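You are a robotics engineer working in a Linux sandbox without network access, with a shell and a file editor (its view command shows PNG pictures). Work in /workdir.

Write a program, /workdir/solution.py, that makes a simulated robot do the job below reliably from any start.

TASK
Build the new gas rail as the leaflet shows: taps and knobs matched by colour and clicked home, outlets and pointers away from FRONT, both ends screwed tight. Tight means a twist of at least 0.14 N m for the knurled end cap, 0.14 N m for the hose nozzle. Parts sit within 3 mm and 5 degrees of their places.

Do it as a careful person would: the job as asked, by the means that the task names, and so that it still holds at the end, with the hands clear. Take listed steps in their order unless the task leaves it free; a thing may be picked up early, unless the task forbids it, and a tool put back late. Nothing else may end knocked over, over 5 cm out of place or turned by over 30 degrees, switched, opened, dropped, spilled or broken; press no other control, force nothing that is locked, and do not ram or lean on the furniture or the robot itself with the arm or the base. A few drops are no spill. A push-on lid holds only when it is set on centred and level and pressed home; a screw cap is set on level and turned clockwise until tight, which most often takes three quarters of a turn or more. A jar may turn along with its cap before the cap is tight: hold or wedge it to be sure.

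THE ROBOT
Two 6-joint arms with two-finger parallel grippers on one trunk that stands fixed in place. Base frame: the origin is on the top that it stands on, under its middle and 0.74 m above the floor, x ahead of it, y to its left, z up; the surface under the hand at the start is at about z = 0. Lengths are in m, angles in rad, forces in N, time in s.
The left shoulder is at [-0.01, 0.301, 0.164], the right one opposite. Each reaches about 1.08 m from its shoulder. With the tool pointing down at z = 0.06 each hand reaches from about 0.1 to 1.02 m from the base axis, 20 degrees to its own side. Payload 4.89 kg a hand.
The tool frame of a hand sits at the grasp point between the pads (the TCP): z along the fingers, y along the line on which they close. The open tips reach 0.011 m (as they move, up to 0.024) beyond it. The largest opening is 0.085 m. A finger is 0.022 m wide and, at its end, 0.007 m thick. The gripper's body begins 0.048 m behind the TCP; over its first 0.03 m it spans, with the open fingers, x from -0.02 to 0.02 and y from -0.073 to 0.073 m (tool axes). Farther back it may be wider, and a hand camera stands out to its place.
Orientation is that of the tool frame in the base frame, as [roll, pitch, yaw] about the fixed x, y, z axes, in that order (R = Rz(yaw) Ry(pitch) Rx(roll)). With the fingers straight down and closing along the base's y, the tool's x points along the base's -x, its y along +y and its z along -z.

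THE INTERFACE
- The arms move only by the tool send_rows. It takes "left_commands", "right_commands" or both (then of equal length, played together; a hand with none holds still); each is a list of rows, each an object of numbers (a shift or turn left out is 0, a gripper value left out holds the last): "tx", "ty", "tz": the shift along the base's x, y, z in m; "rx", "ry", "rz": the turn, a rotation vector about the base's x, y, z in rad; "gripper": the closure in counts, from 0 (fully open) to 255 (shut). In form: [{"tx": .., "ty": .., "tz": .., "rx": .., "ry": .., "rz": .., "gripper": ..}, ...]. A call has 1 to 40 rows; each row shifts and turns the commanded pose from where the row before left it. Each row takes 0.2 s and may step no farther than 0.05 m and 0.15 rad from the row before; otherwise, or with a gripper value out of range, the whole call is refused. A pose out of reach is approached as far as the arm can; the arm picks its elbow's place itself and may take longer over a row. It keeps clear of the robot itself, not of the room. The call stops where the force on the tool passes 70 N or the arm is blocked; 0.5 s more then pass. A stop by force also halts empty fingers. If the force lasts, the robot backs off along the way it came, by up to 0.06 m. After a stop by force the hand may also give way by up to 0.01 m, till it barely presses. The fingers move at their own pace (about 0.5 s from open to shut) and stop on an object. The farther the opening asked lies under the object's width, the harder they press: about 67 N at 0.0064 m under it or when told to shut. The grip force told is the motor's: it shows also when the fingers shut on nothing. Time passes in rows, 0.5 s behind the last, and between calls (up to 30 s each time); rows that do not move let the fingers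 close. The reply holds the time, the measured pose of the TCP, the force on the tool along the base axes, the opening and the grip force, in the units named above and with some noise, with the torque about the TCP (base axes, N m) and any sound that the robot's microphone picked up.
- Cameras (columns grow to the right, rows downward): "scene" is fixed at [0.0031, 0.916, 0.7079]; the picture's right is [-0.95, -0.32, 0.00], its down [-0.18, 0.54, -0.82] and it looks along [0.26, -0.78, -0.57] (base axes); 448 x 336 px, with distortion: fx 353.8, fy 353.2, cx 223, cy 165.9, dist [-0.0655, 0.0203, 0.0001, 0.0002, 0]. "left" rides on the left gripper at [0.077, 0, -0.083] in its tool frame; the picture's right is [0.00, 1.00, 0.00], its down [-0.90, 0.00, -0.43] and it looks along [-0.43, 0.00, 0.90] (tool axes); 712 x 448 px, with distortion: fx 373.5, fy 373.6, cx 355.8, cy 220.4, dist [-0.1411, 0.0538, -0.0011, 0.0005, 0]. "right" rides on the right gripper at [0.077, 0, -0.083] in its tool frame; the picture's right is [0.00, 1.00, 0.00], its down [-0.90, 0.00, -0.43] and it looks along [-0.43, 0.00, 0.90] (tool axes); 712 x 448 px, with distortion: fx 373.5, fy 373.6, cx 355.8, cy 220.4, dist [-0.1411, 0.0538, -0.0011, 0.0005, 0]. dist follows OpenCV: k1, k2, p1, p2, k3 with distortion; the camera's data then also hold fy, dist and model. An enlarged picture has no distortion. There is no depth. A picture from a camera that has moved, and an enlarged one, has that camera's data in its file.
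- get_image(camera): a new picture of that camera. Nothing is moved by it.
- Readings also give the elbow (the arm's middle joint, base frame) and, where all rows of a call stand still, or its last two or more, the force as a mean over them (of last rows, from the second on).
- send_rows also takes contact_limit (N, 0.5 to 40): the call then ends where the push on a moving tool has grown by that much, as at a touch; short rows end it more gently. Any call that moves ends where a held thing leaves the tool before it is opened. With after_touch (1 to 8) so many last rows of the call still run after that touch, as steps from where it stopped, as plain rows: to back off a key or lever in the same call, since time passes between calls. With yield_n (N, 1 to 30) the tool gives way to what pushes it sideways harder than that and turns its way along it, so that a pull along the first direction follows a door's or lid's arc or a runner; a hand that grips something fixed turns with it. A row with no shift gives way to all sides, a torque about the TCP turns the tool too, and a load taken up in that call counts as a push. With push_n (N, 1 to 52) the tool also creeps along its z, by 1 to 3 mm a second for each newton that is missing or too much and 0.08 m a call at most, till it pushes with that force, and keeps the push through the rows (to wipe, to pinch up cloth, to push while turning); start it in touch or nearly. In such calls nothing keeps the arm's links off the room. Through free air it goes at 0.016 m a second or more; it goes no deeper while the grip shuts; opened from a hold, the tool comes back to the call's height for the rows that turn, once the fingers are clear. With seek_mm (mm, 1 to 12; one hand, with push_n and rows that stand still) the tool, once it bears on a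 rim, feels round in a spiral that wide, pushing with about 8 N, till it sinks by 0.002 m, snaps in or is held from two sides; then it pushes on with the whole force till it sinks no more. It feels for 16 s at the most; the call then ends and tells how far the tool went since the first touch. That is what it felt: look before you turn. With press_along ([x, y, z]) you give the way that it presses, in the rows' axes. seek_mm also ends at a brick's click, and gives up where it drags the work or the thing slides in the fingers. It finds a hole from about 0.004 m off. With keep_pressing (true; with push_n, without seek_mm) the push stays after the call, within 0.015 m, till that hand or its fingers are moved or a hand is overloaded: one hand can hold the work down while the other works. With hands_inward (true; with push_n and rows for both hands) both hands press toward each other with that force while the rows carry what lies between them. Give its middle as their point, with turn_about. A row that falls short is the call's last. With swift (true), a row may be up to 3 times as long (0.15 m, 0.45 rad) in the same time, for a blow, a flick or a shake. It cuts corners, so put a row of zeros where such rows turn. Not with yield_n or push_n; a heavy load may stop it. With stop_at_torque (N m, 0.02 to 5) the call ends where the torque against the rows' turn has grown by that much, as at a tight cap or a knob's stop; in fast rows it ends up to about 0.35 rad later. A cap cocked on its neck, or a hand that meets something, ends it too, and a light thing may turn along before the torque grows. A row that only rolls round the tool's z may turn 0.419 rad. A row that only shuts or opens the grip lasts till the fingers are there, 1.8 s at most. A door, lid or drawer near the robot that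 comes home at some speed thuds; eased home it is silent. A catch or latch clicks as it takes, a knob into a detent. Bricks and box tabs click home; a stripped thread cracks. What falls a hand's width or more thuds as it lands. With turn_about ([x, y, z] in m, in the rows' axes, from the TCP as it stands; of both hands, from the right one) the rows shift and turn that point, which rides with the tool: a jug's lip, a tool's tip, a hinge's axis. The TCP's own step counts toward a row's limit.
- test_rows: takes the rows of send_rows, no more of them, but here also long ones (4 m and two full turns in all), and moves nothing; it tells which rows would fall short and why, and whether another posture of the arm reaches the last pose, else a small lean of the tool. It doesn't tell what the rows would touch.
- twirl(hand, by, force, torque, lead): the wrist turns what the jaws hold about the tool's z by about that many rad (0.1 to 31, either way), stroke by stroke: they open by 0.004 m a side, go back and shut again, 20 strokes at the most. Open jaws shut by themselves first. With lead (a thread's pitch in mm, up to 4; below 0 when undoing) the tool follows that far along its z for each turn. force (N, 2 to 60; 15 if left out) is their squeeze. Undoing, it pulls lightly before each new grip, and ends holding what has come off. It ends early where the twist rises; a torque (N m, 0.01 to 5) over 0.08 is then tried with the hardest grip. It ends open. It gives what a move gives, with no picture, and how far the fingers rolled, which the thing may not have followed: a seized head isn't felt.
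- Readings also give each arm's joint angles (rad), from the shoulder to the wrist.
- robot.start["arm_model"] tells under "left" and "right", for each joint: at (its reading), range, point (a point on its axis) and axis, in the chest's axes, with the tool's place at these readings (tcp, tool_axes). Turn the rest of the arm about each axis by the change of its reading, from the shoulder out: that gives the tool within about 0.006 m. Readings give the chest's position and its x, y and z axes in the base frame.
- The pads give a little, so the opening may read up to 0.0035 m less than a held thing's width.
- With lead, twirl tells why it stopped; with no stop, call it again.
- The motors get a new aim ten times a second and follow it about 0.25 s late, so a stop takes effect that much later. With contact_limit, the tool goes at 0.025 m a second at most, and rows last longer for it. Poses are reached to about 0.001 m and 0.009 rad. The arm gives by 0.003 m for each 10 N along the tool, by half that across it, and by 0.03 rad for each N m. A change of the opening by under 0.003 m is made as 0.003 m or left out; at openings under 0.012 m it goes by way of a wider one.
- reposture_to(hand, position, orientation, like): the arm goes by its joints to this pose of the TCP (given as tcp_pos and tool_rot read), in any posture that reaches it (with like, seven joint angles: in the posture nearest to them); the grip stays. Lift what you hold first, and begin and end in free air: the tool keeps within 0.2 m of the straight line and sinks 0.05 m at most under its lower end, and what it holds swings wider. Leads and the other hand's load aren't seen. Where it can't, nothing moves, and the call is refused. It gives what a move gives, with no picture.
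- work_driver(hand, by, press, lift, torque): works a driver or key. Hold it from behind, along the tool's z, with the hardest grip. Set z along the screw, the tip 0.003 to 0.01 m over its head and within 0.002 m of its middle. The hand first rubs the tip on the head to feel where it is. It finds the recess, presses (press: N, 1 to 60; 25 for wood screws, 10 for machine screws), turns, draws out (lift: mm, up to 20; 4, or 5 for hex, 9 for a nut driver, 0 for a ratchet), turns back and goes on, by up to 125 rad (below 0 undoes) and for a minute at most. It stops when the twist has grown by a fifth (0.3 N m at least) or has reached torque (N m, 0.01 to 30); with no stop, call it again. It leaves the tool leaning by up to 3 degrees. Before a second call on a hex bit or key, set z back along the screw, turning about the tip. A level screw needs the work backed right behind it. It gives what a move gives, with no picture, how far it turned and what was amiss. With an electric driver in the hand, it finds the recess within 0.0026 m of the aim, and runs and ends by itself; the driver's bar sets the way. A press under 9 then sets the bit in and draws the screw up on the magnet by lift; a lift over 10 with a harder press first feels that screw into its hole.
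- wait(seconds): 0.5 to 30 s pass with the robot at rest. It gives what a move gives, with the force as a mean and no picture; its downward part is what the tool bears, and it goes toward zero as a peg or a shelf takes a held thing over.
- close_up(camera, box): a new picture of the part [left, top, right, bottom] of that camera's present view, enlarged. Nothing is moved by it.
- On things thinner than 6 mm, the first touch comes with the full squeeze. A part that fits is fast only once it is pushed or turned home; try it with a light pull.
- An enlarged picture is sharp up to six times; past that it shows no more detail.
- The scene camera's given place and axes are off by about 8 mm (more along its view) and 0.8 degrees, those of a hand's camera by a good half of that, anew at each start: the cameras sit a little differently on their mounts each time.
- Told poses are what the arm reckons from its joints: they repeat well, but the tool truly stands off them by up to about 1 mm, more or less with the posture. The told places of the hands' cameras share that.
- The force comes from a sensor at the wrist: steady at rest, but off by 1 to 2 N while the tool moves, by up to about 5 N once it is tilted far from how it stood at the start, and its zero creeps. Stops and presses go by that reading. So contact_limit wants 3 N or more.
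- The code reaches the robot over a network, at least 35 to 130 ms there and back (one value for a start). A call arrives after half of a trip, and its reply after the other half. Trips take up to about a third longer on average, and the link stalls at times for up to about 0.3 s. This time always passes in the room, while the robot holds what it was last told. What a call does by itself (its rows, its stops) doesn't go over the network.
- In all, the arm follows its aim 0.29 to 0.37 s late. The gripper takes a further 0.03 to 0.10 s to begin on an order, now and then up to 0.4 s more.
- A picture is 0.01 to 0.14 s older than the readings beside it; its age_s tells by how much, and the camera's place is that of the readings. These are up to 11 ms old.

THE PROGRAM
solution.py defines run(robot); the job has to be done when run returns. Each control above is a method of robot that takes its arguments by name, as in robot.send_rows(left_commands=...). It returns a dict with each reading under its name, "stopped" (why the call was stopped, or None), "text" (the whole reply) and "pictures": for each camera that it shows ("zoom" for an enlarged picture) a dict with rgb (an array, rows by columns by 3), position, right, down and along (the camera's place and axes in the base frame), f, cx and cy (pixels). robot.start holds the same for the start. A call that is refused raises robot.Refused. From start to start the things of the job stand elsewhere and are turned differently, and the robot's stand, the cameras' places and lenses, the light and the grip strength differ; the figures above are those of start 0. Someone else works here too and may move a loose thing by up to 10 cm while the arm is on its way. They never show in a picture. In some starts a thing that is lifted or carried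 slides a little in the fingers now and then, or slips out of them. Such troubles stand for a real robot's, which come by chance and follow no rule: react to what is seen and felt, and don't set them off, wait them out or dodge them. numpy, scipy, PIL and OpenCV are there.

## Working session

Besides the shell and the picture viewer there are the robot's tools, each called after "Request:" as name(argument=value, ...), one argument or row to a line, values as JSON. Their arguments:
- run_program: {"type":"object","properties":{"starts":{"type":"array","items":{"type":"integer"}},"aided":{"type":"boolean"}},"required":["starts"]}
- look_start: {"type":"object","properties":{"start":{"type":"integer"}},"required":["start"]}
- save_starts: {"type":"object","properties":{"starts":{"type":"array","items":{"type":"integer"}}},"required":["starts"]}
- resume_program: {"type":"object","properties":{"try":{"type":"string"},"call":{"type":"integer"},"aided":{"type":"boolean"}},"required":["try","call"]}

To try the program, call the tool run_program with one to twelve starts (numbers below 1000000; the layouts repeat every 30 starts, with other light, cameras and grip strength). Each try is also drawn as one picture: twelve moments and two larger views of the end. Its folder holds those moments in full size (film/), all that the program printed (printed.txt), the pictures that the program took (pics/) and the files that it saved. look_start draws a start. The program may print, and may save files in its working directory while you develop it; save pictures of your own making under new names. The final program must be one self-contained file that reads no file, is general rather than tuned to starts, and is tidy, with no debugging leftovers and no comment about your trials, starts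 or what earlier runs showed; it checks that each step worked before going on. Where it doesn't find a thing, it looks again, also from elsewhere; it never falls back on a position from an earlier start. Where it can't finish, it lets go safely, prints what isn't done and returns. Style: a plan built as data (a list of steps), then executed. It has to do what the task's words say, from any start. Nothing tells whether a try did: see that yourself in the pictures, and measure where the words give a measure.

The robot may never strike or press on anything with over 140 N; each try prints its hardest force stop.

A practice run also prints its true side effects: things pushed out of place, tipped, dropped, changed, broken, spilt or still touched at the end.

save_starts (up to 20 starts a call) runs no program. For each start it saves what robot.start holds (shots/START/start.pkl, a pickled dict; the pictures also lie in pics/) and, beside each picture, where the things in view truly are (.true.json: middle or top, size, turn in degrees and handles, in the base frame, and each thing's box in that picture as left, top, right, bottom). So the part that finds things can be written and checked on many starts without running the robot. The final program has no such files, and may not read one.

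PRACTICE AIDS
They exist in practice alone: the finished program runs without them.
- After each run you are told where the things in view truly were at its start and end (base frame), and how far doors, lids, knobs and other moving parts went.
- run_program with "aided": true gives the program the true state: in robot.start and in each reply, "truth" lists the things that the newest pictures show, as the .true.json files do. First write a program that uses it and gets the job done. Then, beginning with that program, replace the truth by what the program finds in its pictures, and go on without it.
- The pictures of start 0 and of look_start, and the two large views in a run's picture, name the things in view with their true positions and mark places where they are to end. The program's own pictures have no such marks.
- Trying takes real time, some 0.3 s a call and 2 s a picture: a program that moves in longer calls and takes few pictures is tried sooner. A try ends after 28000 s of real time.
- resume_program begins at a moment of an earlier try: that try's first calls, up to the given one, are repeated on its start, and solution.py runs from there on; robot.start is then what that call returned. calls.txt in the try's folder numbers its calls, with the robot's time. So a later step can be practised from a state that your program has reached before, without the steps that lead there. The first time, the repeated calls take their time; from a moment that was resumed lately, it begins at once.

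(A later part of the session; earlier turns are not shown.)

```bash
cd /workdir; cat src/p0*.py src/p1*.py src/p2*.py
```

```text
"""Builds the gas rail: nozzle and end cap screwed on, then taps, ignition switches and knobs."""
from dataclasses import dataclass
from functools import cached_property, partial
from itertools import product, tee
from operator import attrgetter, itemgetter

import cv2
import numpy as np
from numpy.linalg import inv, norm
from scipy.ndimage import binary_fill_holes
from scipy.optimize import least_squares
from scipy.spatial import ConvexHull
from scipy.spatial.transform import Rotation

# ---------------------------------------------------------------- geometry

MM = 1e-3
DEG = np.pi / 180
X, Y, Z = np.eye(3)


def turn(vector):
    return Rotation.from_rotvec(vector).as_matrix()


def turn_between(before, after):
    """Rotation vector, in base axes, that takes one frame's axes to the other's."""
    return Rotation.from_matrix(after[:3, :3] @ before[:3, :3].T).as_rotvec()


def frame(position=(0, 0, 0), rotation=np.eye(3)):
    result = np.zeros(np.broadcast_shapes(np.shape(position)[:-1], rotation.shape[:-2]) + (4, 4))
    result[..., :3, :3], result[..., :3, 3], result[..., 3, 3] = rotation, position, 1
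    return result


def spins(count):
    """Frames turned about z in equal steps, once round."""
    return frame(rotation=turn(np.outer(np.arange(count) * 2 * np.pi / count, Z)))


def shifted(pose, shift):
    return frame(shift) @ pose


def apply(pose, points):
    """The points as placed by a pose, or by each of a stack of poses."""
    return points @ np.swapaxes(pose[..., :3, :3], -1, -2) + (pose[:3, 3] if pose.ndim == 2 else pose[:, None, :3, 3])


def unit(vectors):
    return vectors / (norm(vectors, axis=-1, keepdims=True) + 1e-12)


def angle(a, b):
    return np.arccos(np.clip(unit(a) @ unit(b), -1, 1))


def align(a, b):
    """The smallest rotation that takes direction a to direction b."""
    axis = np.cross(a, b)
    return turn(unit(axis if norm(axis) > 1e-9 else np.cross(a, [.3, .5, .8])) * angle(a, b))


def ramp(value, zero, one):
    return np.clip((value - zero) / (one - zero), 0, 1)


# ---------------------------------------------------------------- shapes (measures in mm)

def ring(radius, z, y=0, count=36):
    a = np.linspace(0, 2 * np.pi, count + 1)
    return np.c_[radius * np.cos(a), y + radius * np.sin(a), np.full(count + 1, z)] * MM


def lathe(*profile, y=0):
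    return np.vstack([ring(radius, z, y)[:-1] for radius, z in profile])


def block(low, high, rounding=0):
    corners = np.array(list(product(*zip(np.add(low, rounding), np.subtract(high, rounding)))))
    outward = np.array(list(product((-1, 1), repeat=3)))
    fan = unit(np.array(list(product((0, 1), repeat=3)))[1:]) * rounding
    return (corners[:, None] + outward[:, None] * fan).reshape(-1, 3) * MM


def rectangle(x0, x1, y0, y1, z):
    return np.array([[x0, y0, z], [x1, y0, z], [x1, y1, z], [x0, y1, z], [x0, y0, z]]) * MM


def resample(line, pitch):
    """Evenly spaced points of a polyline, and its direction at each."""
    run = np.r_[0, np.cumsum(norm(np.diff(line, axis=0), axis=1))]
    at = np.arange(pitch / 2, run[-1], pitch)
    i = np.searchsorted(run, at) - 1
    direction = unit(line[i + 1] - line[i])
    return line[i] + direction * (at - run[i])[:, None], direction


def dots(*lines):
    return np.vstack([resample(line, 3 * MM)[0] for line in lines])


class Shape:
    """A rigid thing in its own frame: convex solids, lines on them and spots of known colour."""

    def __init__(self, solids, lines=(), spots=(), pitch=1.0):
        self.solids, self.lines, self.pitch = solids, lines, pitch * MM
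        self.creases = [resample(line, self.pitch) for line in lines]
        self.faces = [np.unique(np.float32(ConvexHull(s).equations.round(6)), axis=0) for s in solids]
        self.points = np.vstack(solids or lines)
        bulk = solids[0] if solids else self.points
        self.middle = (bulk.min(0) + bulk.max(0)) / 2
        self.surface = spots[0][0] if spots else None    # what most of it looks like
        self.spots = [(name, points, np.array([self.outward(p) for p in points])) for name, points in spots]

    def outward(self, point):
        nearest = [faces[(faces @ np.r_[point, 1]).argmax()] for faces in self.faces]
        return min(nearest, key=lambda face: face @ np.r_[point, 1])[:3]

    def hides(self, points, eye):
        hidden, starts, rays = np.zeros(len(points), bool), np.float32(points.T), np.float32((eye - points).T)
        for faces in self.faces:
            climb = faces[:, :3] @ rays + 1e-12
            cross = -(faces[:, :3] @ starts + faces[:, 3:] + 0.2 * MM) / climb
            hidden |= (cross * (climb < 0)).max(0) < np.where(climb > 0, cross, 1).min(0)
        return hidden

    def outline(self, eye):
        """The edge points that are seen from the eye, and the edges' directions."""
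        pieces = list(self.creases)
        for solid in self.solids:
            seen = (solid - eye) @ align(Z, solid.mean(0) - eye)
            hull = cv2.convexHull(np.float32(seen[:, :2] / seen[:, 2:] * 1e3), returnPoints=False).ravel()
            pieces.append(resample(solid[np.r_[hull, hull[0]]], self.pitch))
        points, directions = map(np.vstack, zip(*pieces))
        keep = ~self.hides(points, eye)
        return points[keep], directions[keep]

    def surfaces(self, eye, up):
        """For each kind of surface, the spots of it that are seen from the eye."""
        for name, points, outward in self.spots:
            seen = outward @ unit(eye) > (0.6 if name == 'ribbed' else 0.25)
            if name == 'steel':    # it is a mirror, and looks like steel only where it faces the ceiling
                seen &= outward @ up > 0.8
            yield name, points[seen][~self.hides(points[seen], eye)]


def assembly(things):
    """The outline of several things as one shape; each is given as a shape and its pose."""
    return Shape([apply(pose, solid) for shape, pose in things for solid in shape.solids],
                 [apply(pose, line) for shape, pose in things for line in shape.lines], pitch=1.5)


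DOWN = np.diag([-1.0, 1, -1])    # the tool's axes when it points straight down
COLOURS = ('blue', 'green', 'white')
SOCKET_Y = dict(blue=75, green=0, white=-75)
STUD_Y = dict(nozzle=-140, cap=140)


def rail_shape():
    """The manifold on its plate; x points away from FRONT, z = 0 is the table."""
    solids = [block((-40, -165, 12), (40, 165, 24), 1.5), block((-12, -155, 46), (12, 155, 70), 2)]
    lines = []
    for size, y in enumerate(SOCKET_Y.values()):
        solids.append(lathe((12, 70), (12, 83), (11, 84), y=y))
        lines += [ring(6 + size, 84, y), ring(12, 72, y), ring(12, 81, y)]
    for y in STUD_Y.values():
        solids += [lathe((11, 70), (11, 74), y=y), lathe((6, 74), (6, 88.5), (5, 90), y=y)]
        lines += [ring(11, 74, y), ring(5, 90, y)]
    return Shape(solids, lines, [('plate', dots(rectangle(-34, 34, -110, 110, 24))),
                                 ('label', dots(rectangle(-34, -22, -153, -126, 24)))], pitch=2)


def cap_shape():
    return Shape([lathe((12.3, 0), (13, 0.8), (13, 21), (12.1, 22.2))],
                 [ring(12.1, 22.2), ring(13, 21), ring(13, 17.6), ring(12.3, 0), ring(6.7, 0)],
                 [('steel', dots(ring(8, 22.2), ring(3, 22.2), ring(13, 7), ring(13, 13), ring(9.5, 0))),
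                  ('plain', dots(ring(6.7, 22.2))), ('hollow', dots(ring(6.7, 0))), ('plain', dots(ring(9.5, 0))),
                  ('ribbed', dots(*(ring(13, z) for z in (4, 7, 10, 13))))])


def nozzle_shape():
    barb = [lathe((5.7, z), (4.6, z + 7)) for z in (21.4, 28.4, 35.4, 42.4)]
    return Shape([lathe((12.6, 0), (13.5, 1), (13.5, 20.4), (12.6, 21.4))] + barb,
                 [ring(14.3, 8.3), ring(14.3, 13.3), ring(5.8, 0), ring(12.6, 21.4), ring(4.6, 49.4), ring(3, 49.4)],
                 [('brass', dots(ring(13.5, 4), ring(9, 21.4))), ('red', dots(ring(14.3, 10.8))),
                  ('brass', dots(*(ring(5.2, z) for z in (25, 32, 39, 46))))])


def switch_shape():
    return Shape([lathe((14.5, 0), (14.9, .4), (14.9, 10.8), (14.5, 11.2))],
                 [ring(5.2, 11.2), ring(5.2, 0), ring(14.9, 5.6), ring(14.5, 11.2), ring(14.5, 0)],
                 [('red', dots(ring(10, 11.2), ring(10, 0), ring(14.9, 2.5), ring(14.9, 8.5)))])


def tap_shape(colour):
    size = COLOURS.index(colour)
    a, stem = 12 + size / 2, 5 + size

    def outlet(points):
        return points @ align(X, Z) + (a * X + 10.3 * Z) * MM

    nut = np.vstack([ring(6.8, z, count=6) for z in (0, 6.3)])
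    band = [rectangle(-a - .2, a + .2, -a - .2, a + .2, z) for z in (13.6, 14.6, 15.6, 16.6, 17.6)]
    return Shape([block((-a, -a, 0), (a, a, 24), 1.5), lathe((4, 24), (4, 48), (3.3, 49)),
                  lathe((stem, -12), (stem, 0)), outlet(nut), outlet(lathe((4.6, 6.3), (4.6, 16)))],
                 [ring(3.3, 49), band[0], band[4], ring(stem + .2, -6.9), ring(stem + .2, -4.7)],
                 [('brass', dots(rectangle(-a, a, -a, a, 7), rectangle(-8, 8, -8, 8, 24), ring(4, 36))),
                  ('brass', outlet(dots(*(ring(4.6, z) for z in (8, 11, 14))))),
                  (colour, dots(*band[1:4]))])


def knob_shape(colour):
    r = 16 + 2.5 * COLOURS.index(colour)
    return Shape([lathe((r, 0), (r, 11.5), (r - 3.5, 16)), block((2.5 - r, -5.5, 14), (r - 2.5, 5.5, 27), 2)],
                 [rectangle(0, r - 4, -2.6, 2.6, 27), ring(r, 11.5), ring(r, 0), ring(4.5, 0)],
                 [('black', dots(ring(r - 5, 16), ring(r - 2, 14), ring(r - 5, 0), rectangle(5 - r, -2, -1, 1, 27))),
                  (colour, dots(rectangle(2, r - 6, -.8, .8, 27)))])


RAIL = rail_shape()
MANIFOLD = Shape(RAIL.solids[1:])
BOARD = Shape([block((-155, -400, 0), (155, 400, 12)), block((-120, 225, 12), (100, 275, 28))], pitch=4)

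# The long edges of the open hand's pads, in the tool's frame.
PADS = Shape([], [np.array([[x, side * y, -24], [x, side * y, 5]]) * MM
                  for x, y in ((10.5, 44.4), (10.5, 49.4), (-9.5, 41.9)) for side in (1, -1)])

# Room round the board that is kept clear of: the table, the leaflets behind, and the things at either end.
SURROUNDINGS = [block((-900, -900, -10), (900, 900, 0)),
                np.vstack([rectangle(173, 500, -700, 700, 0), rectangle(320, 500, -700, 700, 270)]),
                block((-160, -900, 0), (300, -403, 85)), block((-160, -900, 0), (300, -430, 125)),
                block((-100, 475, 0), (300, 900, 50)), block((-200, 600, 0), (300, 900, 150))]


def hand_shape(opening):
    """The fingers, in the tool's frame, as far as they hide things from the hand's camera."""
    half, tip = opening / MM / 2, finger_reach(opening) / MM
    pad = block((-11.5, half, tip - 1), (11.5, half + 8, tip)), block((-12, half, tip - 39), (12, half + 16, tip - 36))
    link = block((-20, half + 2, tip - 40), (20, half + 24, tip - 36)), block((-20, 10, -65), (20, 73, -50))
    return Shape([np.vstack(piece) * [1, side, 1] for piece in (pad, link) for side in (1, -1)])


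def hand_balls(opening):
    """Balls that cover the hand, its camera and the wrist: x, y, z and radius in the tool's frame."""
    half, tip = opening / MM / 2, finger_reach(opening) / MM
    finger = [(x, half + y, tip - z, 0) for x in (-11, 0, 11) for y, z in ((0, 0), (7.5, 0), (4, 9), (11, 18), (14, 34))]
    finger += [(x, half + 8, tip - 45, 6) for x in (-14, 0, 14)] + [(x, half + 25, tip - 51, 8) for x in (-6, 6)]
    finger += [(0, 43 + half / 2, -52, 14), (0, 56, -78, 14), (0, 15, -93, 31)]
    body = [(0, 0, -z, radius) for z, radius in ((125, 42), (165, 42), (205, 45), (242, 60))]
    camera = [(85, 0, -98, 22), (58, 0, -115, 18), (-38, 0, -100, 24)]
    return np.vstack([finger, np.multiply(finger, [1, -1, 1, 1]), body, camera]) * MM


def finger_reach(opening):
    """How far the finger tips reach beyond the TCP."""
    return np.interp(opening, [0.035, 0.05, 0.07, 0.085], [0.024, 0.021, 0.0165, 0.011])


# ---------------------------------------------------------------- the parts

@dataclass(eq=False)
class Handle:
    """A place where the pads can bear on a part."""
    closing: str       # 'faces': along the part's y; 'ends': along its z; 'round': from any side
    width: float       # between the pads
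    patch: np.ndarray  # where they should bear, midway between them; the finger tips stay above its lower edge
    cost: float = 0

    @property
    def top_grips(self):
        """The poses, in the part's frame, in which a hand holds it from straight above."""
        height = self.patch[:, 2].min() + finger_reach(self.width) + 0.0025
        return spins(24 if self.closing == 'round' else 2) @ frame(height * Z, DOWN)


def handle(closing, width, low, high, half=0, cost=0):
    spots = product(np.linspace(-half, half, 5 if half else 1), [0], np.linspace(low, high, 9))
    return Handle(closing, width * MM, np.array(list(spots)) * MM, cost)


def leaning(*degrees):
    return [np.cos(a * DEG) * Z + np.sin(a * DEG) * X for a in degrees]


def dome(*rows):
    """Directions in rings round z; each ring is given by its angle from z and its count."""
    return np.vstack([ring(np.sin(a * DEG), np.cos(a * DEG), count=count)[:-1] / MM for a, count in rows])


@dataclass(eq=False)
class Kind:
    """A sort of part. Its frame has z up and x along its outlet or pointer, as it sits on the rail."""
    name: str
    family: str
    shape: Shape
    rests: list      # its own directions that commonly point up while it lies loose, the likeliest first
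    handles: list    # the first one is for fastening it
    entry: float     # the height at which it meets its seat
    home: float      # the height at which it is fast

    def __post_init__(self):
        self.round = self.family in ('nozzle', 'cap', 'switch')
        self.body = self.shape.points[self.shape.points[:, 2] >= 0]    # without the stem, which stands in a hole
        low, high = self.shape.points[:, 2].min() / MM, self.shape.points[:, 2].max() / MM
        self.handles.append(Handle('ends', (high - low) * MM, ring(2, (low + high) / 2, count=8), 0.5))

    @property
    def steady(self):
        """A tilt from which it surely drops back onto its foot."""
        return 0.75 * np.arctan2(2 * self.body[self.body[:, 2] == 0, 0].max(), self.body[:, 2].max())

    @property
    def proud(self):
        """How far above its home it rests before it is fastened."""
        return dict(nozzle=5, cap=5, switch=0.5, tap=1, knob=1.5)[self.family] * MM


NOZZLE = Kind('hose nozzle', 'nozzle', nozzle_shape(), leaning(90, 107, 0),
              [handle('round', 27, 1, 20), handle('round', 10.5, 24, 47, cost=0.8)], 0.090, 0.074)
CAP = Kind('end cap', 'cap', cap_shape(), leaning(0, 90, 180), [handle('round', 26, 1, 21)], 0.090, 0.074)
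SWITCH = Kind('ignition switch', 'switch', switch_shape(), leaning(0, 20, 35, 50, 90),
              [handle('round', 30, 0, 11)], 0.133, 0.108)
TAPS = {colour: Kind(f'{colour} tap', 'tap', tap_shape(colour), [Z],
                     [handle('faces', 24.5 + size, 2, 22, 9), handle('round', 8, 26, 47, cost=1)], 0.096, 0.084)
        for size, colour in enumerate(COLOURS)}
KNOBS = {colour: Kind(f'{colour} knob', 'knob', knob_shape(colour), [Z],
                      [handle('faces', 11, 17.5, 26, 9), handle('round', 32 + 5 * size, 0, 11, cost=1)], 0.133, 0.1215)
         for size, colour in enumerate(COLOURS)}
KINDS = [NOZZLE, CAP, SWITCH, *TAPS.values(), *KNOBS.values()]


@dataclass(eq=False)
class Thing:
    """A part that has been seen."""
    kind: Kind
    pose: np.ndarray
    score: float = 1.0
    studied: bool = False    # from several sides

    @property
    def middle(self):
        return apply(self.pose, self.kind.shape.middle)

    @property
    def upright(self):
        return angle(self.pose[:3, 2], Z) < 30 * DEG


@dataclass(eq=False)
class Seat:
    """A place on the rail, and the kind of part that belongs there."""
    kind: Kind
    y: float

    def pose(self, rail):
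        return rail @ frame([0, self.y * MM, self.kind.home])

    @property
    def spins(self):
        return spins(24 if self.kind.round else 1)
```

```bash
cd /workdir; cat src/p3*.py
```

```text
# ---------------------------------------------------------------- vision

WOOD = np.array([0.22, 0.35])    # log(R/G), log(G/B) of the work board in neutral light
SEEN, LIKELY, SURE = 0.2, 0.28, 0.45    # scores from which a part counts as such
HUE_WEIGHTS = np.float32([[.45, .45, .45], [1.2, -1.2, 0], [.7, .7, -1.4]])    # hue counts more than shade

TESTS = dict(
    red=lambda a, b, l, e: ramp(a, .45, .75) * ramp(b, .75, .5),
    brass=lambda a, b, l, e: ramp(b, .42, .62) * ramp(a, .65, .45),
    blue=lambda a, b, l, e: ramp(b, .1, -.15),
    green=lambda a, b, l, e: ramp(a, .25, .1) * ramp(b - a, .35, .55),
    white=lambda a, b, l, e: ramp(b, .5, .3) * ramp(b, -.25, -.1) * ramp(a, -.2, -.08) * ramp(l, -.7, -.4),
    steel=lambda a, b, l, e: ramp(a + b, .5, .35) * ramp(a + b, -.12, -.02) * ramp(l, -.9, -.6),
    black=lambda a, b, l, e: ramp(l, -.3, -.6) * ramp(a + b, .55, .35) * ramp(a + b, -.15, -.05),
    plate=lambda a, b, l, e: ramp(b, .2, -.1),
    label=lambda a, b, l, e: ramp(a, .15, .4) * ramp(b, .5, .3),
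    plain=lambda a, b, l, e: ramp(e, .008, .004),
    hollow=lambda a, b, l, e: ramp(e, .003, .007))


def lens_matrix(picture):
    return np.array([[picture['f'], 0, picture['cx']], [0, picture.get('fy', picture['f']), picture['cy']], [0, 0, 1]])


def sample(image, pixels, how=cv2.INTER_NEAREST):
    """The image's values at a pixel, or at a list or table of pixels."""
    if not np.size(pixels):
        return np.zeros(pixels.shape[:-1] + image.shape[2:])
    values = cv2.remap(image, np.array(pixels, np.float32, ndmin=3), None, how, borderMode=cv2.BORDER_REPLICATE)
    return values.reshape(pixels.shape[:-1] + image.shape[2:])


class Camera:
    """What has been learnt about a hand's camera: the error of its mount and its colour cast."""

    def __init__(self):
        self.mount = frame()
        self.tint = np.array([0, 0, 4.65])


class View:
    """A picture, freed of its lens's distortion, and the place from which it was taken."""

    def __init__(self, picture, camera):
        axes = np.c_[picture['right'], picture['down'], picture['along']]
        self.camera, self.told = camera, frame(picture['position'], Rotation.from_matrix(axes).as_matrix())
        self.rgb, self.lens = picture['rgb'], lens_matrix(picture)
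        self.free = np.pad(np.ones(np.subtract(self.rgb.shape[:2], 6), np.uint8), 3)    # where nothing is in the way
        if np.any(picture.get('dist', 0)):
            self.lens = self.lens @ np.diag([0.92, 0.92, 1])
            maps = cv2.initUndistortRectifyMap(lens_matrix(picture), np.array(picture['dist']), None, self.lens,
                                               self.free.shape[::-1], cv2.CV_32FC1)
            self.rgb = cv2.remap(self.rgb, *maps, cv2.INTER_CUBIC, borderMode=cv2.BORDER_REPLICATE)
            self.free &= cv2.remap(self.free, *maps, cv2.INTER_NEAREST)
        self.roots = cv2.GaussianBlur(np.sqrt(np.float32(self.rgb) / 255), (0, 0), 0.8)
        self.smooth = cv2.transform(self.roots, HUE_WEIGHTS)
        self.maps = {}

    @property
    def pose(self):
        return self.told @ self.camera.mount

    def pixels(self, points):
        seen = apply(inv(self.pose), points) @ self.lens.T
        return seen[..., :2] / seen[..., 2:].clip(0.01)

    def ground(self, pixels, z):
        """Where the rays through these pixels come to the height z."""
        rays, eye = np.insert(pixels, 2, 1, -1) @ (self.pose[:3, :3] @ inv(self.lens)).T, self.pose[:3, 3]
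        return eye + rays * ((z - eye[2]) / rays[..., 2:].clip(None, -1e-3))

    def scale(self, points):
        """Pixels per mm at these points."""
        return self.lens[0, 0] * MM / apply(inv(self.pose), points)[..., 2].clip(0.01)

    @property
    def bench_scale(self):
        return self.scale(self.ground(self.lens[:2, 2], 0.02))

    def share_shown(self, shape, pose):
        return sample(self.free, self.outline(shape, pose)[1]).mean()

    def silhouette(self, things):
        mask = np.zeros_like(self.free)
        for shape, pose in things:
            for solid in shape.solids:
                cv2.fillConvexPoly(mask, cv2.convexHull(np.int32(self.pixels(apply(pose, solid)))), 1)
        return mask

    def hide(self, things):
        """Notes that these things, each a shape and its pose, stand in the way."""
        self.free &= 1 - self.silhouette(things)
        return self

    def shows(self, points):
        return sample(self.free, self.pixels(points)) > 0

    @cached_property
    def tones(self):
        red, green, blue = cv2.split(np.log(255 * self.roots ** 2 + 4))
        tones = red - green, green - blue, (red + green + blue) / 3
        grey = cv2.GaussianBlur(sum(cv2.split(self.roots)) / 3, (0, 0), 1)
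        busy = cv2.GaussianBlur(cv2.magnitude(cv2.Sobel(grey, -1, 1, 0), cv2.Sobel(grey, -1, 0, 1)) / 8, (0, 0), 2)
        return [tone - np.float32(tint) for tone, tint in zip(tones, self.camera.tint)] + [busy]

    def colour(self, name, reach=0):
        """How well each pixel, or the best one within reach of it, passes a test."""
        if (name, reach) not in self.maps:
            self.maps[name, reach] = cv2.dilate(TESTS[name](*self.tones), np.ones((2 * reach + 1,) * 2))
        return self.maps[name, reach]

    def grain(self, blur, spread=0):
        """The direction of the edges at each pixel, as the cosine and sine of twice its angle."""
        key = max(0.5, 2 ** (round(2 * np.log2(blur + 0.1)) / 2)), max(0.7, round(spread))
        if key not in self.maps:
            image = cv2.GaussianBlur(self.smooth, (0, 0), key[0])
            gx, gy = (cv2.Sobel(image, -1, *order, scale=(key[0] + 1) / 8) for order in ((1, 0), (0, 1)))
            xx, xy, yy = (cv2.GaussianBlur(sum(cv2.split(a * b)), (0, 0), key[1]) for a, b in ((gx, gx), (gx, gy), (gy, gy)))
            self.maps[key] = np.dstack([xx - yy, 2 * xy]) / (xx + yy + 0.015 ** 2)[..., None]
        return self.maps[key]

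    def normals(self, points, directions):
        return unit(self.pixels(points + 0.1 * MM * directions) - self.pixels(points))[:, ::-1] * [-1, 1]

    def outline(self, shape, pose):
        """The edge points that face the camera, in the shape's own frame; their pixels, and the normals there."""
        points, directions = shape.outline(apply(inv(pose), self.pose[:3, 3]))
        placed = apply(pose, points)
        return points, self.pixels(placed), self.normals(placed, directions @ pose[:3, :3].T)

    def edges(self, pixels, normals, reach):
        """How far along each normal the nearest strong edge lies, and how sure that is."""
        shares = np.linspace(-1, 1, 25)
        at = np.float32(pixels[:, None] + (shares * reach[:, None])[..., None] * normals[:, None])
        across, along = np.float32(normals[:, None]), np.float32(normals[:, None, ::-1] * [-1, 1])
        slope = norm(sum(sign / 4.2 * sample(self.smooth, at + 0.7 * sign * across + side * along, cv2.INTER_LINEAR)
                         for sign, side in product((-1, 1), (-2, 0, 2))), axis=2)
        before, here, after = slope[:, :-2], slope[:, 1:-1], slope[:, 2:]
        merit = (here >= before) * (here > after) * np.sqrt(here) * np.exp(-1.5 * shares[1:-1] ** 2)
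        best = np.arange(len(pixels)), merit.argmax(1)
        a, b, c = before[best], here[best], after[best]
        offset = reach * (shares[1 + best[1]] + ((a - c) / (2 * (a - 2 * b + c) - 1e-9)).clip(-.5, .5) / 12)
        return offset, (merit[best] > 0) * ramp(b, 0.006, 0.025) * sample(self.free, pixels)


def agreement(view, shape, pose, blur, shifts=np.zeros((1, 2)), every=1):
    """How well edges and surfaces bear out the shape at this pose (0 to 1), for each shift of the picture."""
    def mean(values, pixels, doubt):
        pixels = np.float32(pixels) + np.float32(shifts)[:, None]
        free = sample(view.free, pixels)
        return (values(pixels) * free).sum(1) / (free.sum(1) + doubt), ramp(free.sum(1), 0, 8 / every)

    def lined_up(grain, normals):
        wanted = np.float32(np.c_[normals[:, 0] ** 2 - normals[:, 1] ** 2, 2 * normals.prod(1)])
        return lambda pixels: np.einsum('spc,pc->sp', sample(grain, pixels), wanted).clip(-0.3)

    _, pixels, normals = (part[::every] for part in view.outline(shape, pose))
    scale = view.scale(apply(pose, shape.middle))
    result = mean(lined_up(view.grain(blur * scale), normals), pixels, 0.04 / shape.pitch / every)[0].clip(0)
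    for name, points in shape.surfaces(apply(inv(pose), view.pose[:3, 3]), pose[2, :3]):
        points = apply(pose, points[::every])
        if name == 'ribbed':
            values = lined_up(view.grain(0, scale), view.normals(points, pose[:3, 2]))
        else:
            values = partial(sample, view.colour(name, int(blur * scale)))
        share, seen = mean(values, view.pixels(points), 1e-6)
        result *= 1 - 0.7 * seen * ramp(share, 0.6, 0.1)
    return result


def score(view, shape, pose):
    return agreement(view, shape, pose, 0.2)[0]


def slide(view, shape, pose, reach, step):
    """Slides the shape across the picture, by up to reach mm, to where it agrees best."""
    middle = apply(pose, shape.middle)
    steps = np.arange(-reach, reach + 0.1, step) * view.scale(middle)
    shifts = np.array(list(product(steps, steps)))
    merit = agreement(view, shape, pose, 0.45 * step, shifts, every=2)
    return merit.max(), shifted(pose, view.ground(view.pixels(middle) + shifts[merit.argmax()], middle[2]) - middle)


def nudged(pose, pivot, change, axes=np.eye(3)):
    """The pose shifted (mm) along and turned (degrees) about the axes, round the pivot."""
    return frame(pivot + axes @ change[:3] * MM, turn(axes @ change[3:] * DEG)) @ shifted(pose, -pivot)


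def departure(shape, guess, pose, axes):
    """The nudge, round the shape's middle, that takes the guess to the pose."""
    return np.r_[(apply(pose, shape.middle) - apply(guess, shape.middle)) @ axes / MM, turn_between(guess, pose) @ axes / DEG]


def pull(view, shape, pose, reach, axes):
    """The normal equations for the nudge that takes the outline onto the nearest edges within reach mm."""
    points, pixels, normals = view.outline(shape, pose)
    placed = apply(pose, points)
    scale, arms = view.scale(placed), placed - apply(pose, shape.middle)
    offset, weight = view.edges(pixels, normals, np.maximum(reach * scale, 2))
    motions = np.r_[axes.T[:, None] * MM + 0 * arms, np.cross(axes.T[:, None] * DEG, arms)]
    slopes = ((view.pixels(placed + 0.01 * motions) - pixels) * normals).sum(2) / 0.01 / scale
    weight = weight / (1 + (offset / scale / (0.3 * reach)) ** 2) * 0.6 * shape.pitch / MM
    return slopes * weight @ np.c_[slopes.T, offset / scale]


def refine(views, shape, guess, slack, reaches=(2, 1.5, 1, 0.7, 0.5), axes=np.eye(3), start=None):
    """Draws the outline onto the pictures' edges; slack is how far the guess may be off (mm, degrees)."""
    pivot, stiffness = apply(guess, shape.middle), 1 / np.square(slack)
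    pose = guess if start is None else start
    change = departure(shape, guess, pose, axes)
    for reach in reaches:
        equations = sum(pull(view, shape, pose, reach, axes) for view in views)
        change = change + np.linalg.solve(np.diag(stiffness) + equations[:, :6], equations[:, 6] - change * stiffness)
        pose = nudged(guess, pivot, change, axes)
    return pose


def polish(views, shape, guesses, slack, rounds=8):
    """Refines each guess, then shakes the best one out of false fits; returns its score and pose."""
    def attempt(guess, start):
        pose = refine(views, shape, guess, slack, start=start)
        return np.mean([score(view, shape, pose) for view in views]), pose, guess

    chance = np.random.default_rng(0)
    best = max((attempt(guess, guess) for guess in guesses), key=itemgetter(0))
    for _ in range(rounds):
        shake = chance.normal(size=6) * np.minimum(slack, [1.2, 1.2, 1.2, 4, 4, 4])
        best = max(best, attempt(best[2], nudged(best[1], apply(best[1], shape.middle), shake)), key=itemgetter(0))
    return best[:2]


def fit_held(view, shape, expected, axes):
    """The score and the pose of a held part, which may have slid a little along the pads or pitched between them."""
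    shape, middle = Shape(shape.solids, shape.lines), apply(expected, shape.middle)

    def merit(pose, blur=0.2):
        doubt = norm(departure(shape, expected, pose, axes) / [4, 4, 7, 9, 9, 9])
        return agreement(view, shape, pose, blur)[0] * np.exp(-doubt ** 2 / 2)

    starts = [nudged(expected, middle, np.array([x, 0, z, 0, pitch, 0]), axes)
              for x, z, pitch in product((-4, -2, 0, 2, 4), (-4, -2, 0, 2, 4, 6, 8), (-12, -6, 0, 6, 12))]
    starts = [expected, *sorted(starts, key=partial(merit, blur=0.5))[-8:]]
    pose = max((refine([view], shape, expected, [1.5, 1, 2, 0.4, 3, 0.4], axes=axes, start=start) for start in starts), key=merit)
    return score(view, shape, pose), pose


def peaks(view, image, least):
    """The pixels at which a patch of about a part's size stands out in the image, strongest first."""
    scale = view.bench_scale
    soft = cv2.GaussianBlur(image, (0, 0), 10 * scale)
    xx, xy, yy = (cv2.Sobel(soft, -1, *order) / 4 for order in ((2, 0), (1, 1), (0, 2)))
    merit = -((xx + yy) / 2 + np.hypot((xx - yy) / 2, xy)) * (10 * scale) ** 2
    found = np.argwhere((merit == cv2.dilate(merit, np.ones((int(24 * scale),) * 2))) & (merit > least))[:, ::-1]
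    return sorted(found, key=lambda pixel: -sample(merit, pixel))


def blobs(view):
    """Small things that differ from their surroundings: (pixel, shares of some colours), strongest first."""
    ground = cv2.medianBlur(np.uint8(255 * view.roots), int(35 * view.bench_scale) * 2 + 1) / np.float32(255)
    contrast = norm(view.smooth - ground @ HUE_WEIGHTS.T, axis=2).clip(0, 0.15)
    shares = {name: cv2.GaussianBlur(view.colour(name), (0, 0), 8 * view.bench_scale)
              for name in ('red', 'black', 'brass', 'blue')}
    return [(pixel, {name: sample(share, pixel) for name, share in shares.items()}) for pixel in peaks(view, contrast, 0.012)]


def suspects(shares):
    """The kinds of part that a blob with these shares of colour may be."""
    likely = dict(switch=shares['red'] > .25, knob=shares['black'] > .25, tap=shares['brass'] > .03,
                  nozzle=shares['brass'] > .03, cap=shares['red'] < .25 and shares['brass'] < .15 and shares['blue'] < .5)
    return [kind for kind in KINDS if likely[kind.family]]


def standing_free(view, thing):
    """The share of bare ground round a thing."""
    margin = np.ones((2 * int(3 * view.scale(thing.middle)) + 1,) * 2)
    mask = cv2.dilate(view.silhouette([(thing.kind.shape, thing.pose)]), margin)
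    surface = thing.kind.shape.surface
    bare = view.free * view.colour('plain') * (1 - view.colour(surface) * (surface != 'steel'))
    return bare[cv2.dilate(mask, None) > mask].mean() if mask.any() else 0


def supported(thing, terrain):
    """Whether a thing would stay as it lies."""
    points = apply(thing.pose, thing.kind.body)
    feet = points[points[:, 2] < terrain(points) + 2.5 * MM]
    if len(feet) == 0 or points[:, 2].min() < terrain(thing.middle + ring(2, 0)).min() - MM:
        return False
    return cv2.pointPolygonTest(cv2.convexHull(np.float32(feet[:, :2] / MM)), tuple(thing.middle[:2] / MM), True) > -1


def recognise(view, ways, point, terrain):
    """The part that best explains the picture near a point; each way is a kind and its own direction that is up."""
    levels, slack = np.unique(terrain(point + ring(22, 0))), [5, 5, 0.5, 4, 4, 10]

    def resting(kind, rotation, place, level):
        height = level - ((kind.body - kind.shape.middle) @ rotation[2]).min()
        return frame(view.ground(view.pixels(place), height) - rotation @ kind.shape.middle, rotation)

    def settled(kind, pose, level):
        rotation = align(pose[:3, 2], Z) @ pose[:3, :3] if angle(pose[:3, 2], Z) < 9 * DEG else pose[:3, :3]
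        return resting(kind, rotation, apply(pose, kind.shape.middle), level)

    def sketch(kind, up):
        rotations = spins(1 if kind.round and abs(up[2]) > 0.99 else 24)[:, :3, :3] @ align(up, Z)
        slid = [slide(view, kind.shape, resting(kind, rotation, point, levels.mean()), 18, 2) for rotation in rotations]
        slid.sort(key=itemgetter(0), reverse=True)
        return slid[0][0], kind, up, [pose for _, pose in slid[:4]]

    def fits(kind, up, guesses):
        rough = polish([view], kind.shape, guesses, slack, rounds=3)[1]
        for level in levels:
            pose = polish([view], kind.shape, [settled(kind, rough, level)], slack, rounds=2)[1]
            thing = Thing(kind, settled(kind, pose, level))
            likely = (1 if up is kind.rests[0] else 0.85) * (1 if supported(thing, terrain) else 0.6)
            shown = ramp(view.share_shown(kind.shape, thing.pose), 0.3, 0.8)
            thing.score = score(view, kind.shape, thing.pose) * standing_free(view, thing) * likely * shown
            yield thing

    sketches = sorted((sketch(*way) for way in ways), key=itemgetter(0))
    things = [thing for merit, *way in sketches[-4:] if merit > max(0.1, 0.6 * sketches[-1][0]) for thing in fits(*way)]
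    return max(things, key=attrgetter('score'), default=None)


def likeness(view, surface, point):
    """A coarse picture and its zoom: 1 on this surface and on what it encloses, 0 where hidden, -1 elsewhere."""
    zoom = 0.7 / view.scale(point)
    found, free = (cv2.resize(np.float32(image), None, fx=zoom, fy=zoom, interpolation=cv2.INTER_AREA)
                   for image in (view.colour(surface), view.free))
    enclosed = binary_fill_holes(cv2.morphologyEx(np.uint8(found > 0.3), cv2.MORPH_CLOSE, np.ones((5, 5))))
    return (2 * np.maximum(found, cv2.erode(np.uint8(enclosed), None)) - 1) * free, zoom


def locate(views, surface, point):
    """The place near a point, or above it, at which several views agree on a patch of this surface."""
    places = point + np.array(list(product(range(-36, 37, 3), range(-36, 37, 3), range(-15, 90, 3)))) * MM
    merit = -6 * norm(places - point, axis=1)
    for view in views:
        image, zoom = likeness(view, surface, point)
        merit += sample(cv2.GaussianBlur(image, (0, 0), 7), view.pixels(places) * zoom)
    return places[merit.argmax()]


def triangulate(views, kind, point, terrain):
    """The part of this kind that best explains several views of a point, however it lies and whatever it lies on."""
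    shape, slack, chance = kind.shape, [3, 3, 3, 8, 8, 8], np.random.default_rng(0)
    places = point + np.array(list(product(np.arange(-10.5, 11, 1.5), repeat=3))) * MM
    coarse = [(view, *likeness(view, shape.surface, point)) for view in views]

    def match(rotation):
        """How much of the right colour the silhouettes cover at their best place, and the pose there."""
        pose, covered = frame(point - rotation @ shape.middle, rotation), 0
        for view, image, zoom in coarse:
            stencil = np.zeros((61, 61), np.float32)
            for solid in shape.solids:
                corners = (view.pixels(apply(pose, solid)) - view.pixels(point)) * zoom + 30
                cv2.fillConvexPoly(stencil, cv2.convexHull(np.int32(16 * corners)), 1, shift=4)
            covered += sample(cv2.filter2D(image, -1, stencil), view.pixels(places) * zoom)
        return covered.max(), shifted(pose, places[covered.argmax()] - point)

    def climbed(best):
        for spread in np.linspace(9, 2, 20) * DEG:
            best = max(best, match(turn(chance.normal(size=3) * spread) @ best[1][:3, :3]), key=itemgetter(0))
        return best[1]

    def merit(fit):
        body = apply(fit[1], kind.body)
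        return fit[0] * max(match(fit[1][:3, :3])[0], 1) ** 2 * ramp((terrain(body) - body[:, 2]).max(), 0.012, 0.003)

    rough = sorted(map(match, Rotation.random(1200, chance).as_matrix()), key=itemgetter(0))
    single = [recognise(view, [(kind, up) for up in leaning(*range(0, 181, 15))], point, terrain) for view in views]
    guesses = [*map(climbed, rough[-24:]), *(thing.pose for thing in single if thing)]
    _, pose = max((polish(views, shape, [guess], slack, rounds=1) for guess in guesses), key=merit)
    best, pose = polish(views, shape, [pose], slack)
    return Thing(kind, pose, best, studied=True)


def fit_rail(view, shape, guess, slack, reaches):
    """The score and the pose of the rail's shape, which stands flat on the board."""
    pose = refine([view], shape, shifted(guess, -guess[2, 3] * Z), [slack, slack, 0.1, 0.02, 0.02, slack / 3], reaches)
    return score(view, shape, pose), pose


def search_rail(view):
    """The score and the pose of the rail, wherever it stands in the picture."""
    guesses = [slide(view, RAIL, guess, 20, 2.5)[1] for blueness in (0.8, 0.6) for guess in rail_guesses(view, blueness)]
    fits = [fit_rail(view, RAIL, guess, 5, (4, 3, 2, 1.5, 1, 0.7, 0.5)) for guess in guesses
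            if view.share_shown(RAIL, guess) > 0.9]
    return max(fits, key=itemgetter(0), default=(0, None))


def rail_guesses(view, blueness):
    """Poses of the rail, either way round, for each blue patch of about its plate's size."""
    blue = cv2.morphologyEx(np.uint8(view.colour('plate') > blueness), cv2.MORPH_CLOSE, np.ones((41, 41)))
    for border in cv2.findContours(blue, cv2.RETR_EXTERNAL, cv2.CHAIN_APPROX_SIMPLE)[0]:
        corners = cv2.boxPoints(cv2.minAreaRect(np.float32(view.ground(border[:, 0], 0.024)[:, :2] / MM))) * MM
        across, along = sorted(np.diff(corners[:3], axis=0), key=norm)
        if 0.05 < norm(across) < 0.12 and 0.27 < norm(along) < 0.38:
            yield from frame([*corners.mean(0), 0], turn(np.arctan2(-along[0], along[1]) * Z)) @ spins(2)


def balance_colours(view, board):
    """Learns the camera's colour cast from the bare wood."""
    points = apply(board, np.array(list(product(range(-140, 141, 10), range(-390, 391, 10), [12]))) * MM)
    pixels = view.pixels(points[view.shows(points)])
    view.camera.tint = view.camera.tint + [np.median(sample(tone, pixels)) for tone in view.tones[:3]] - np.r_[WOOD, 0]


def calibrate(views, rail, own_view, tool):
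    """Sets the camera's mount so that the views agree on the rail, and its own view shows the pads where they are.

    Returns the rail's pose and the misfit in mm."""
    def placed(x):
        return nudged(shifted(rail, -rail[2, 3] * Z), rail[:3, 3], np.r_[x[6:8], 0, 0, 0, x[8]])

    def sighting(view, shape, place, weight):
        pose = slide(view, shape, place(best), reach, reach / 8)[1]
        pose = refine([view], shape, pose, np.array([10, 10, 8, 1, 1, 2]) * reach / 20, reaches)
        points, pixels, normals = view.outline(shape, pose)
        normals *= weight * (sample(view.free, pixels) / view.scale(apply(pose, points)))[:, None]
        return lambda x: ((view.pixels(apply(place(x), points)) - pixels) * normals).sum(1)

    def misfit(x):
        own_view.camera.mount = frame(x[:3] * MM, turn(x[3:6] * DEG))
        return np.concatenate([errors(x) for errors in sightings] + [x[:6] / np.repeat([5, 0.6], 3)])

    best = np.zeros(9)
    for reach, reaches in ((20, (5, 4, 3, 2, 2, 1.5, 1, 1)), (4, (2, 1.5, 1, 1)), (1, (1, 0.7, 0.5))):
        sightings = [sighting(view, RAIL, placed, 1) for view in views]
        if reach < 20:
            sightings.append(sighting(own_view, PADS, lambda _: tool, 6))
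        best = least_squares(misfit, best).x
        spread = np.sqrt(np.mean(misfit(best) ** 2))
    return placed(best), spread
```

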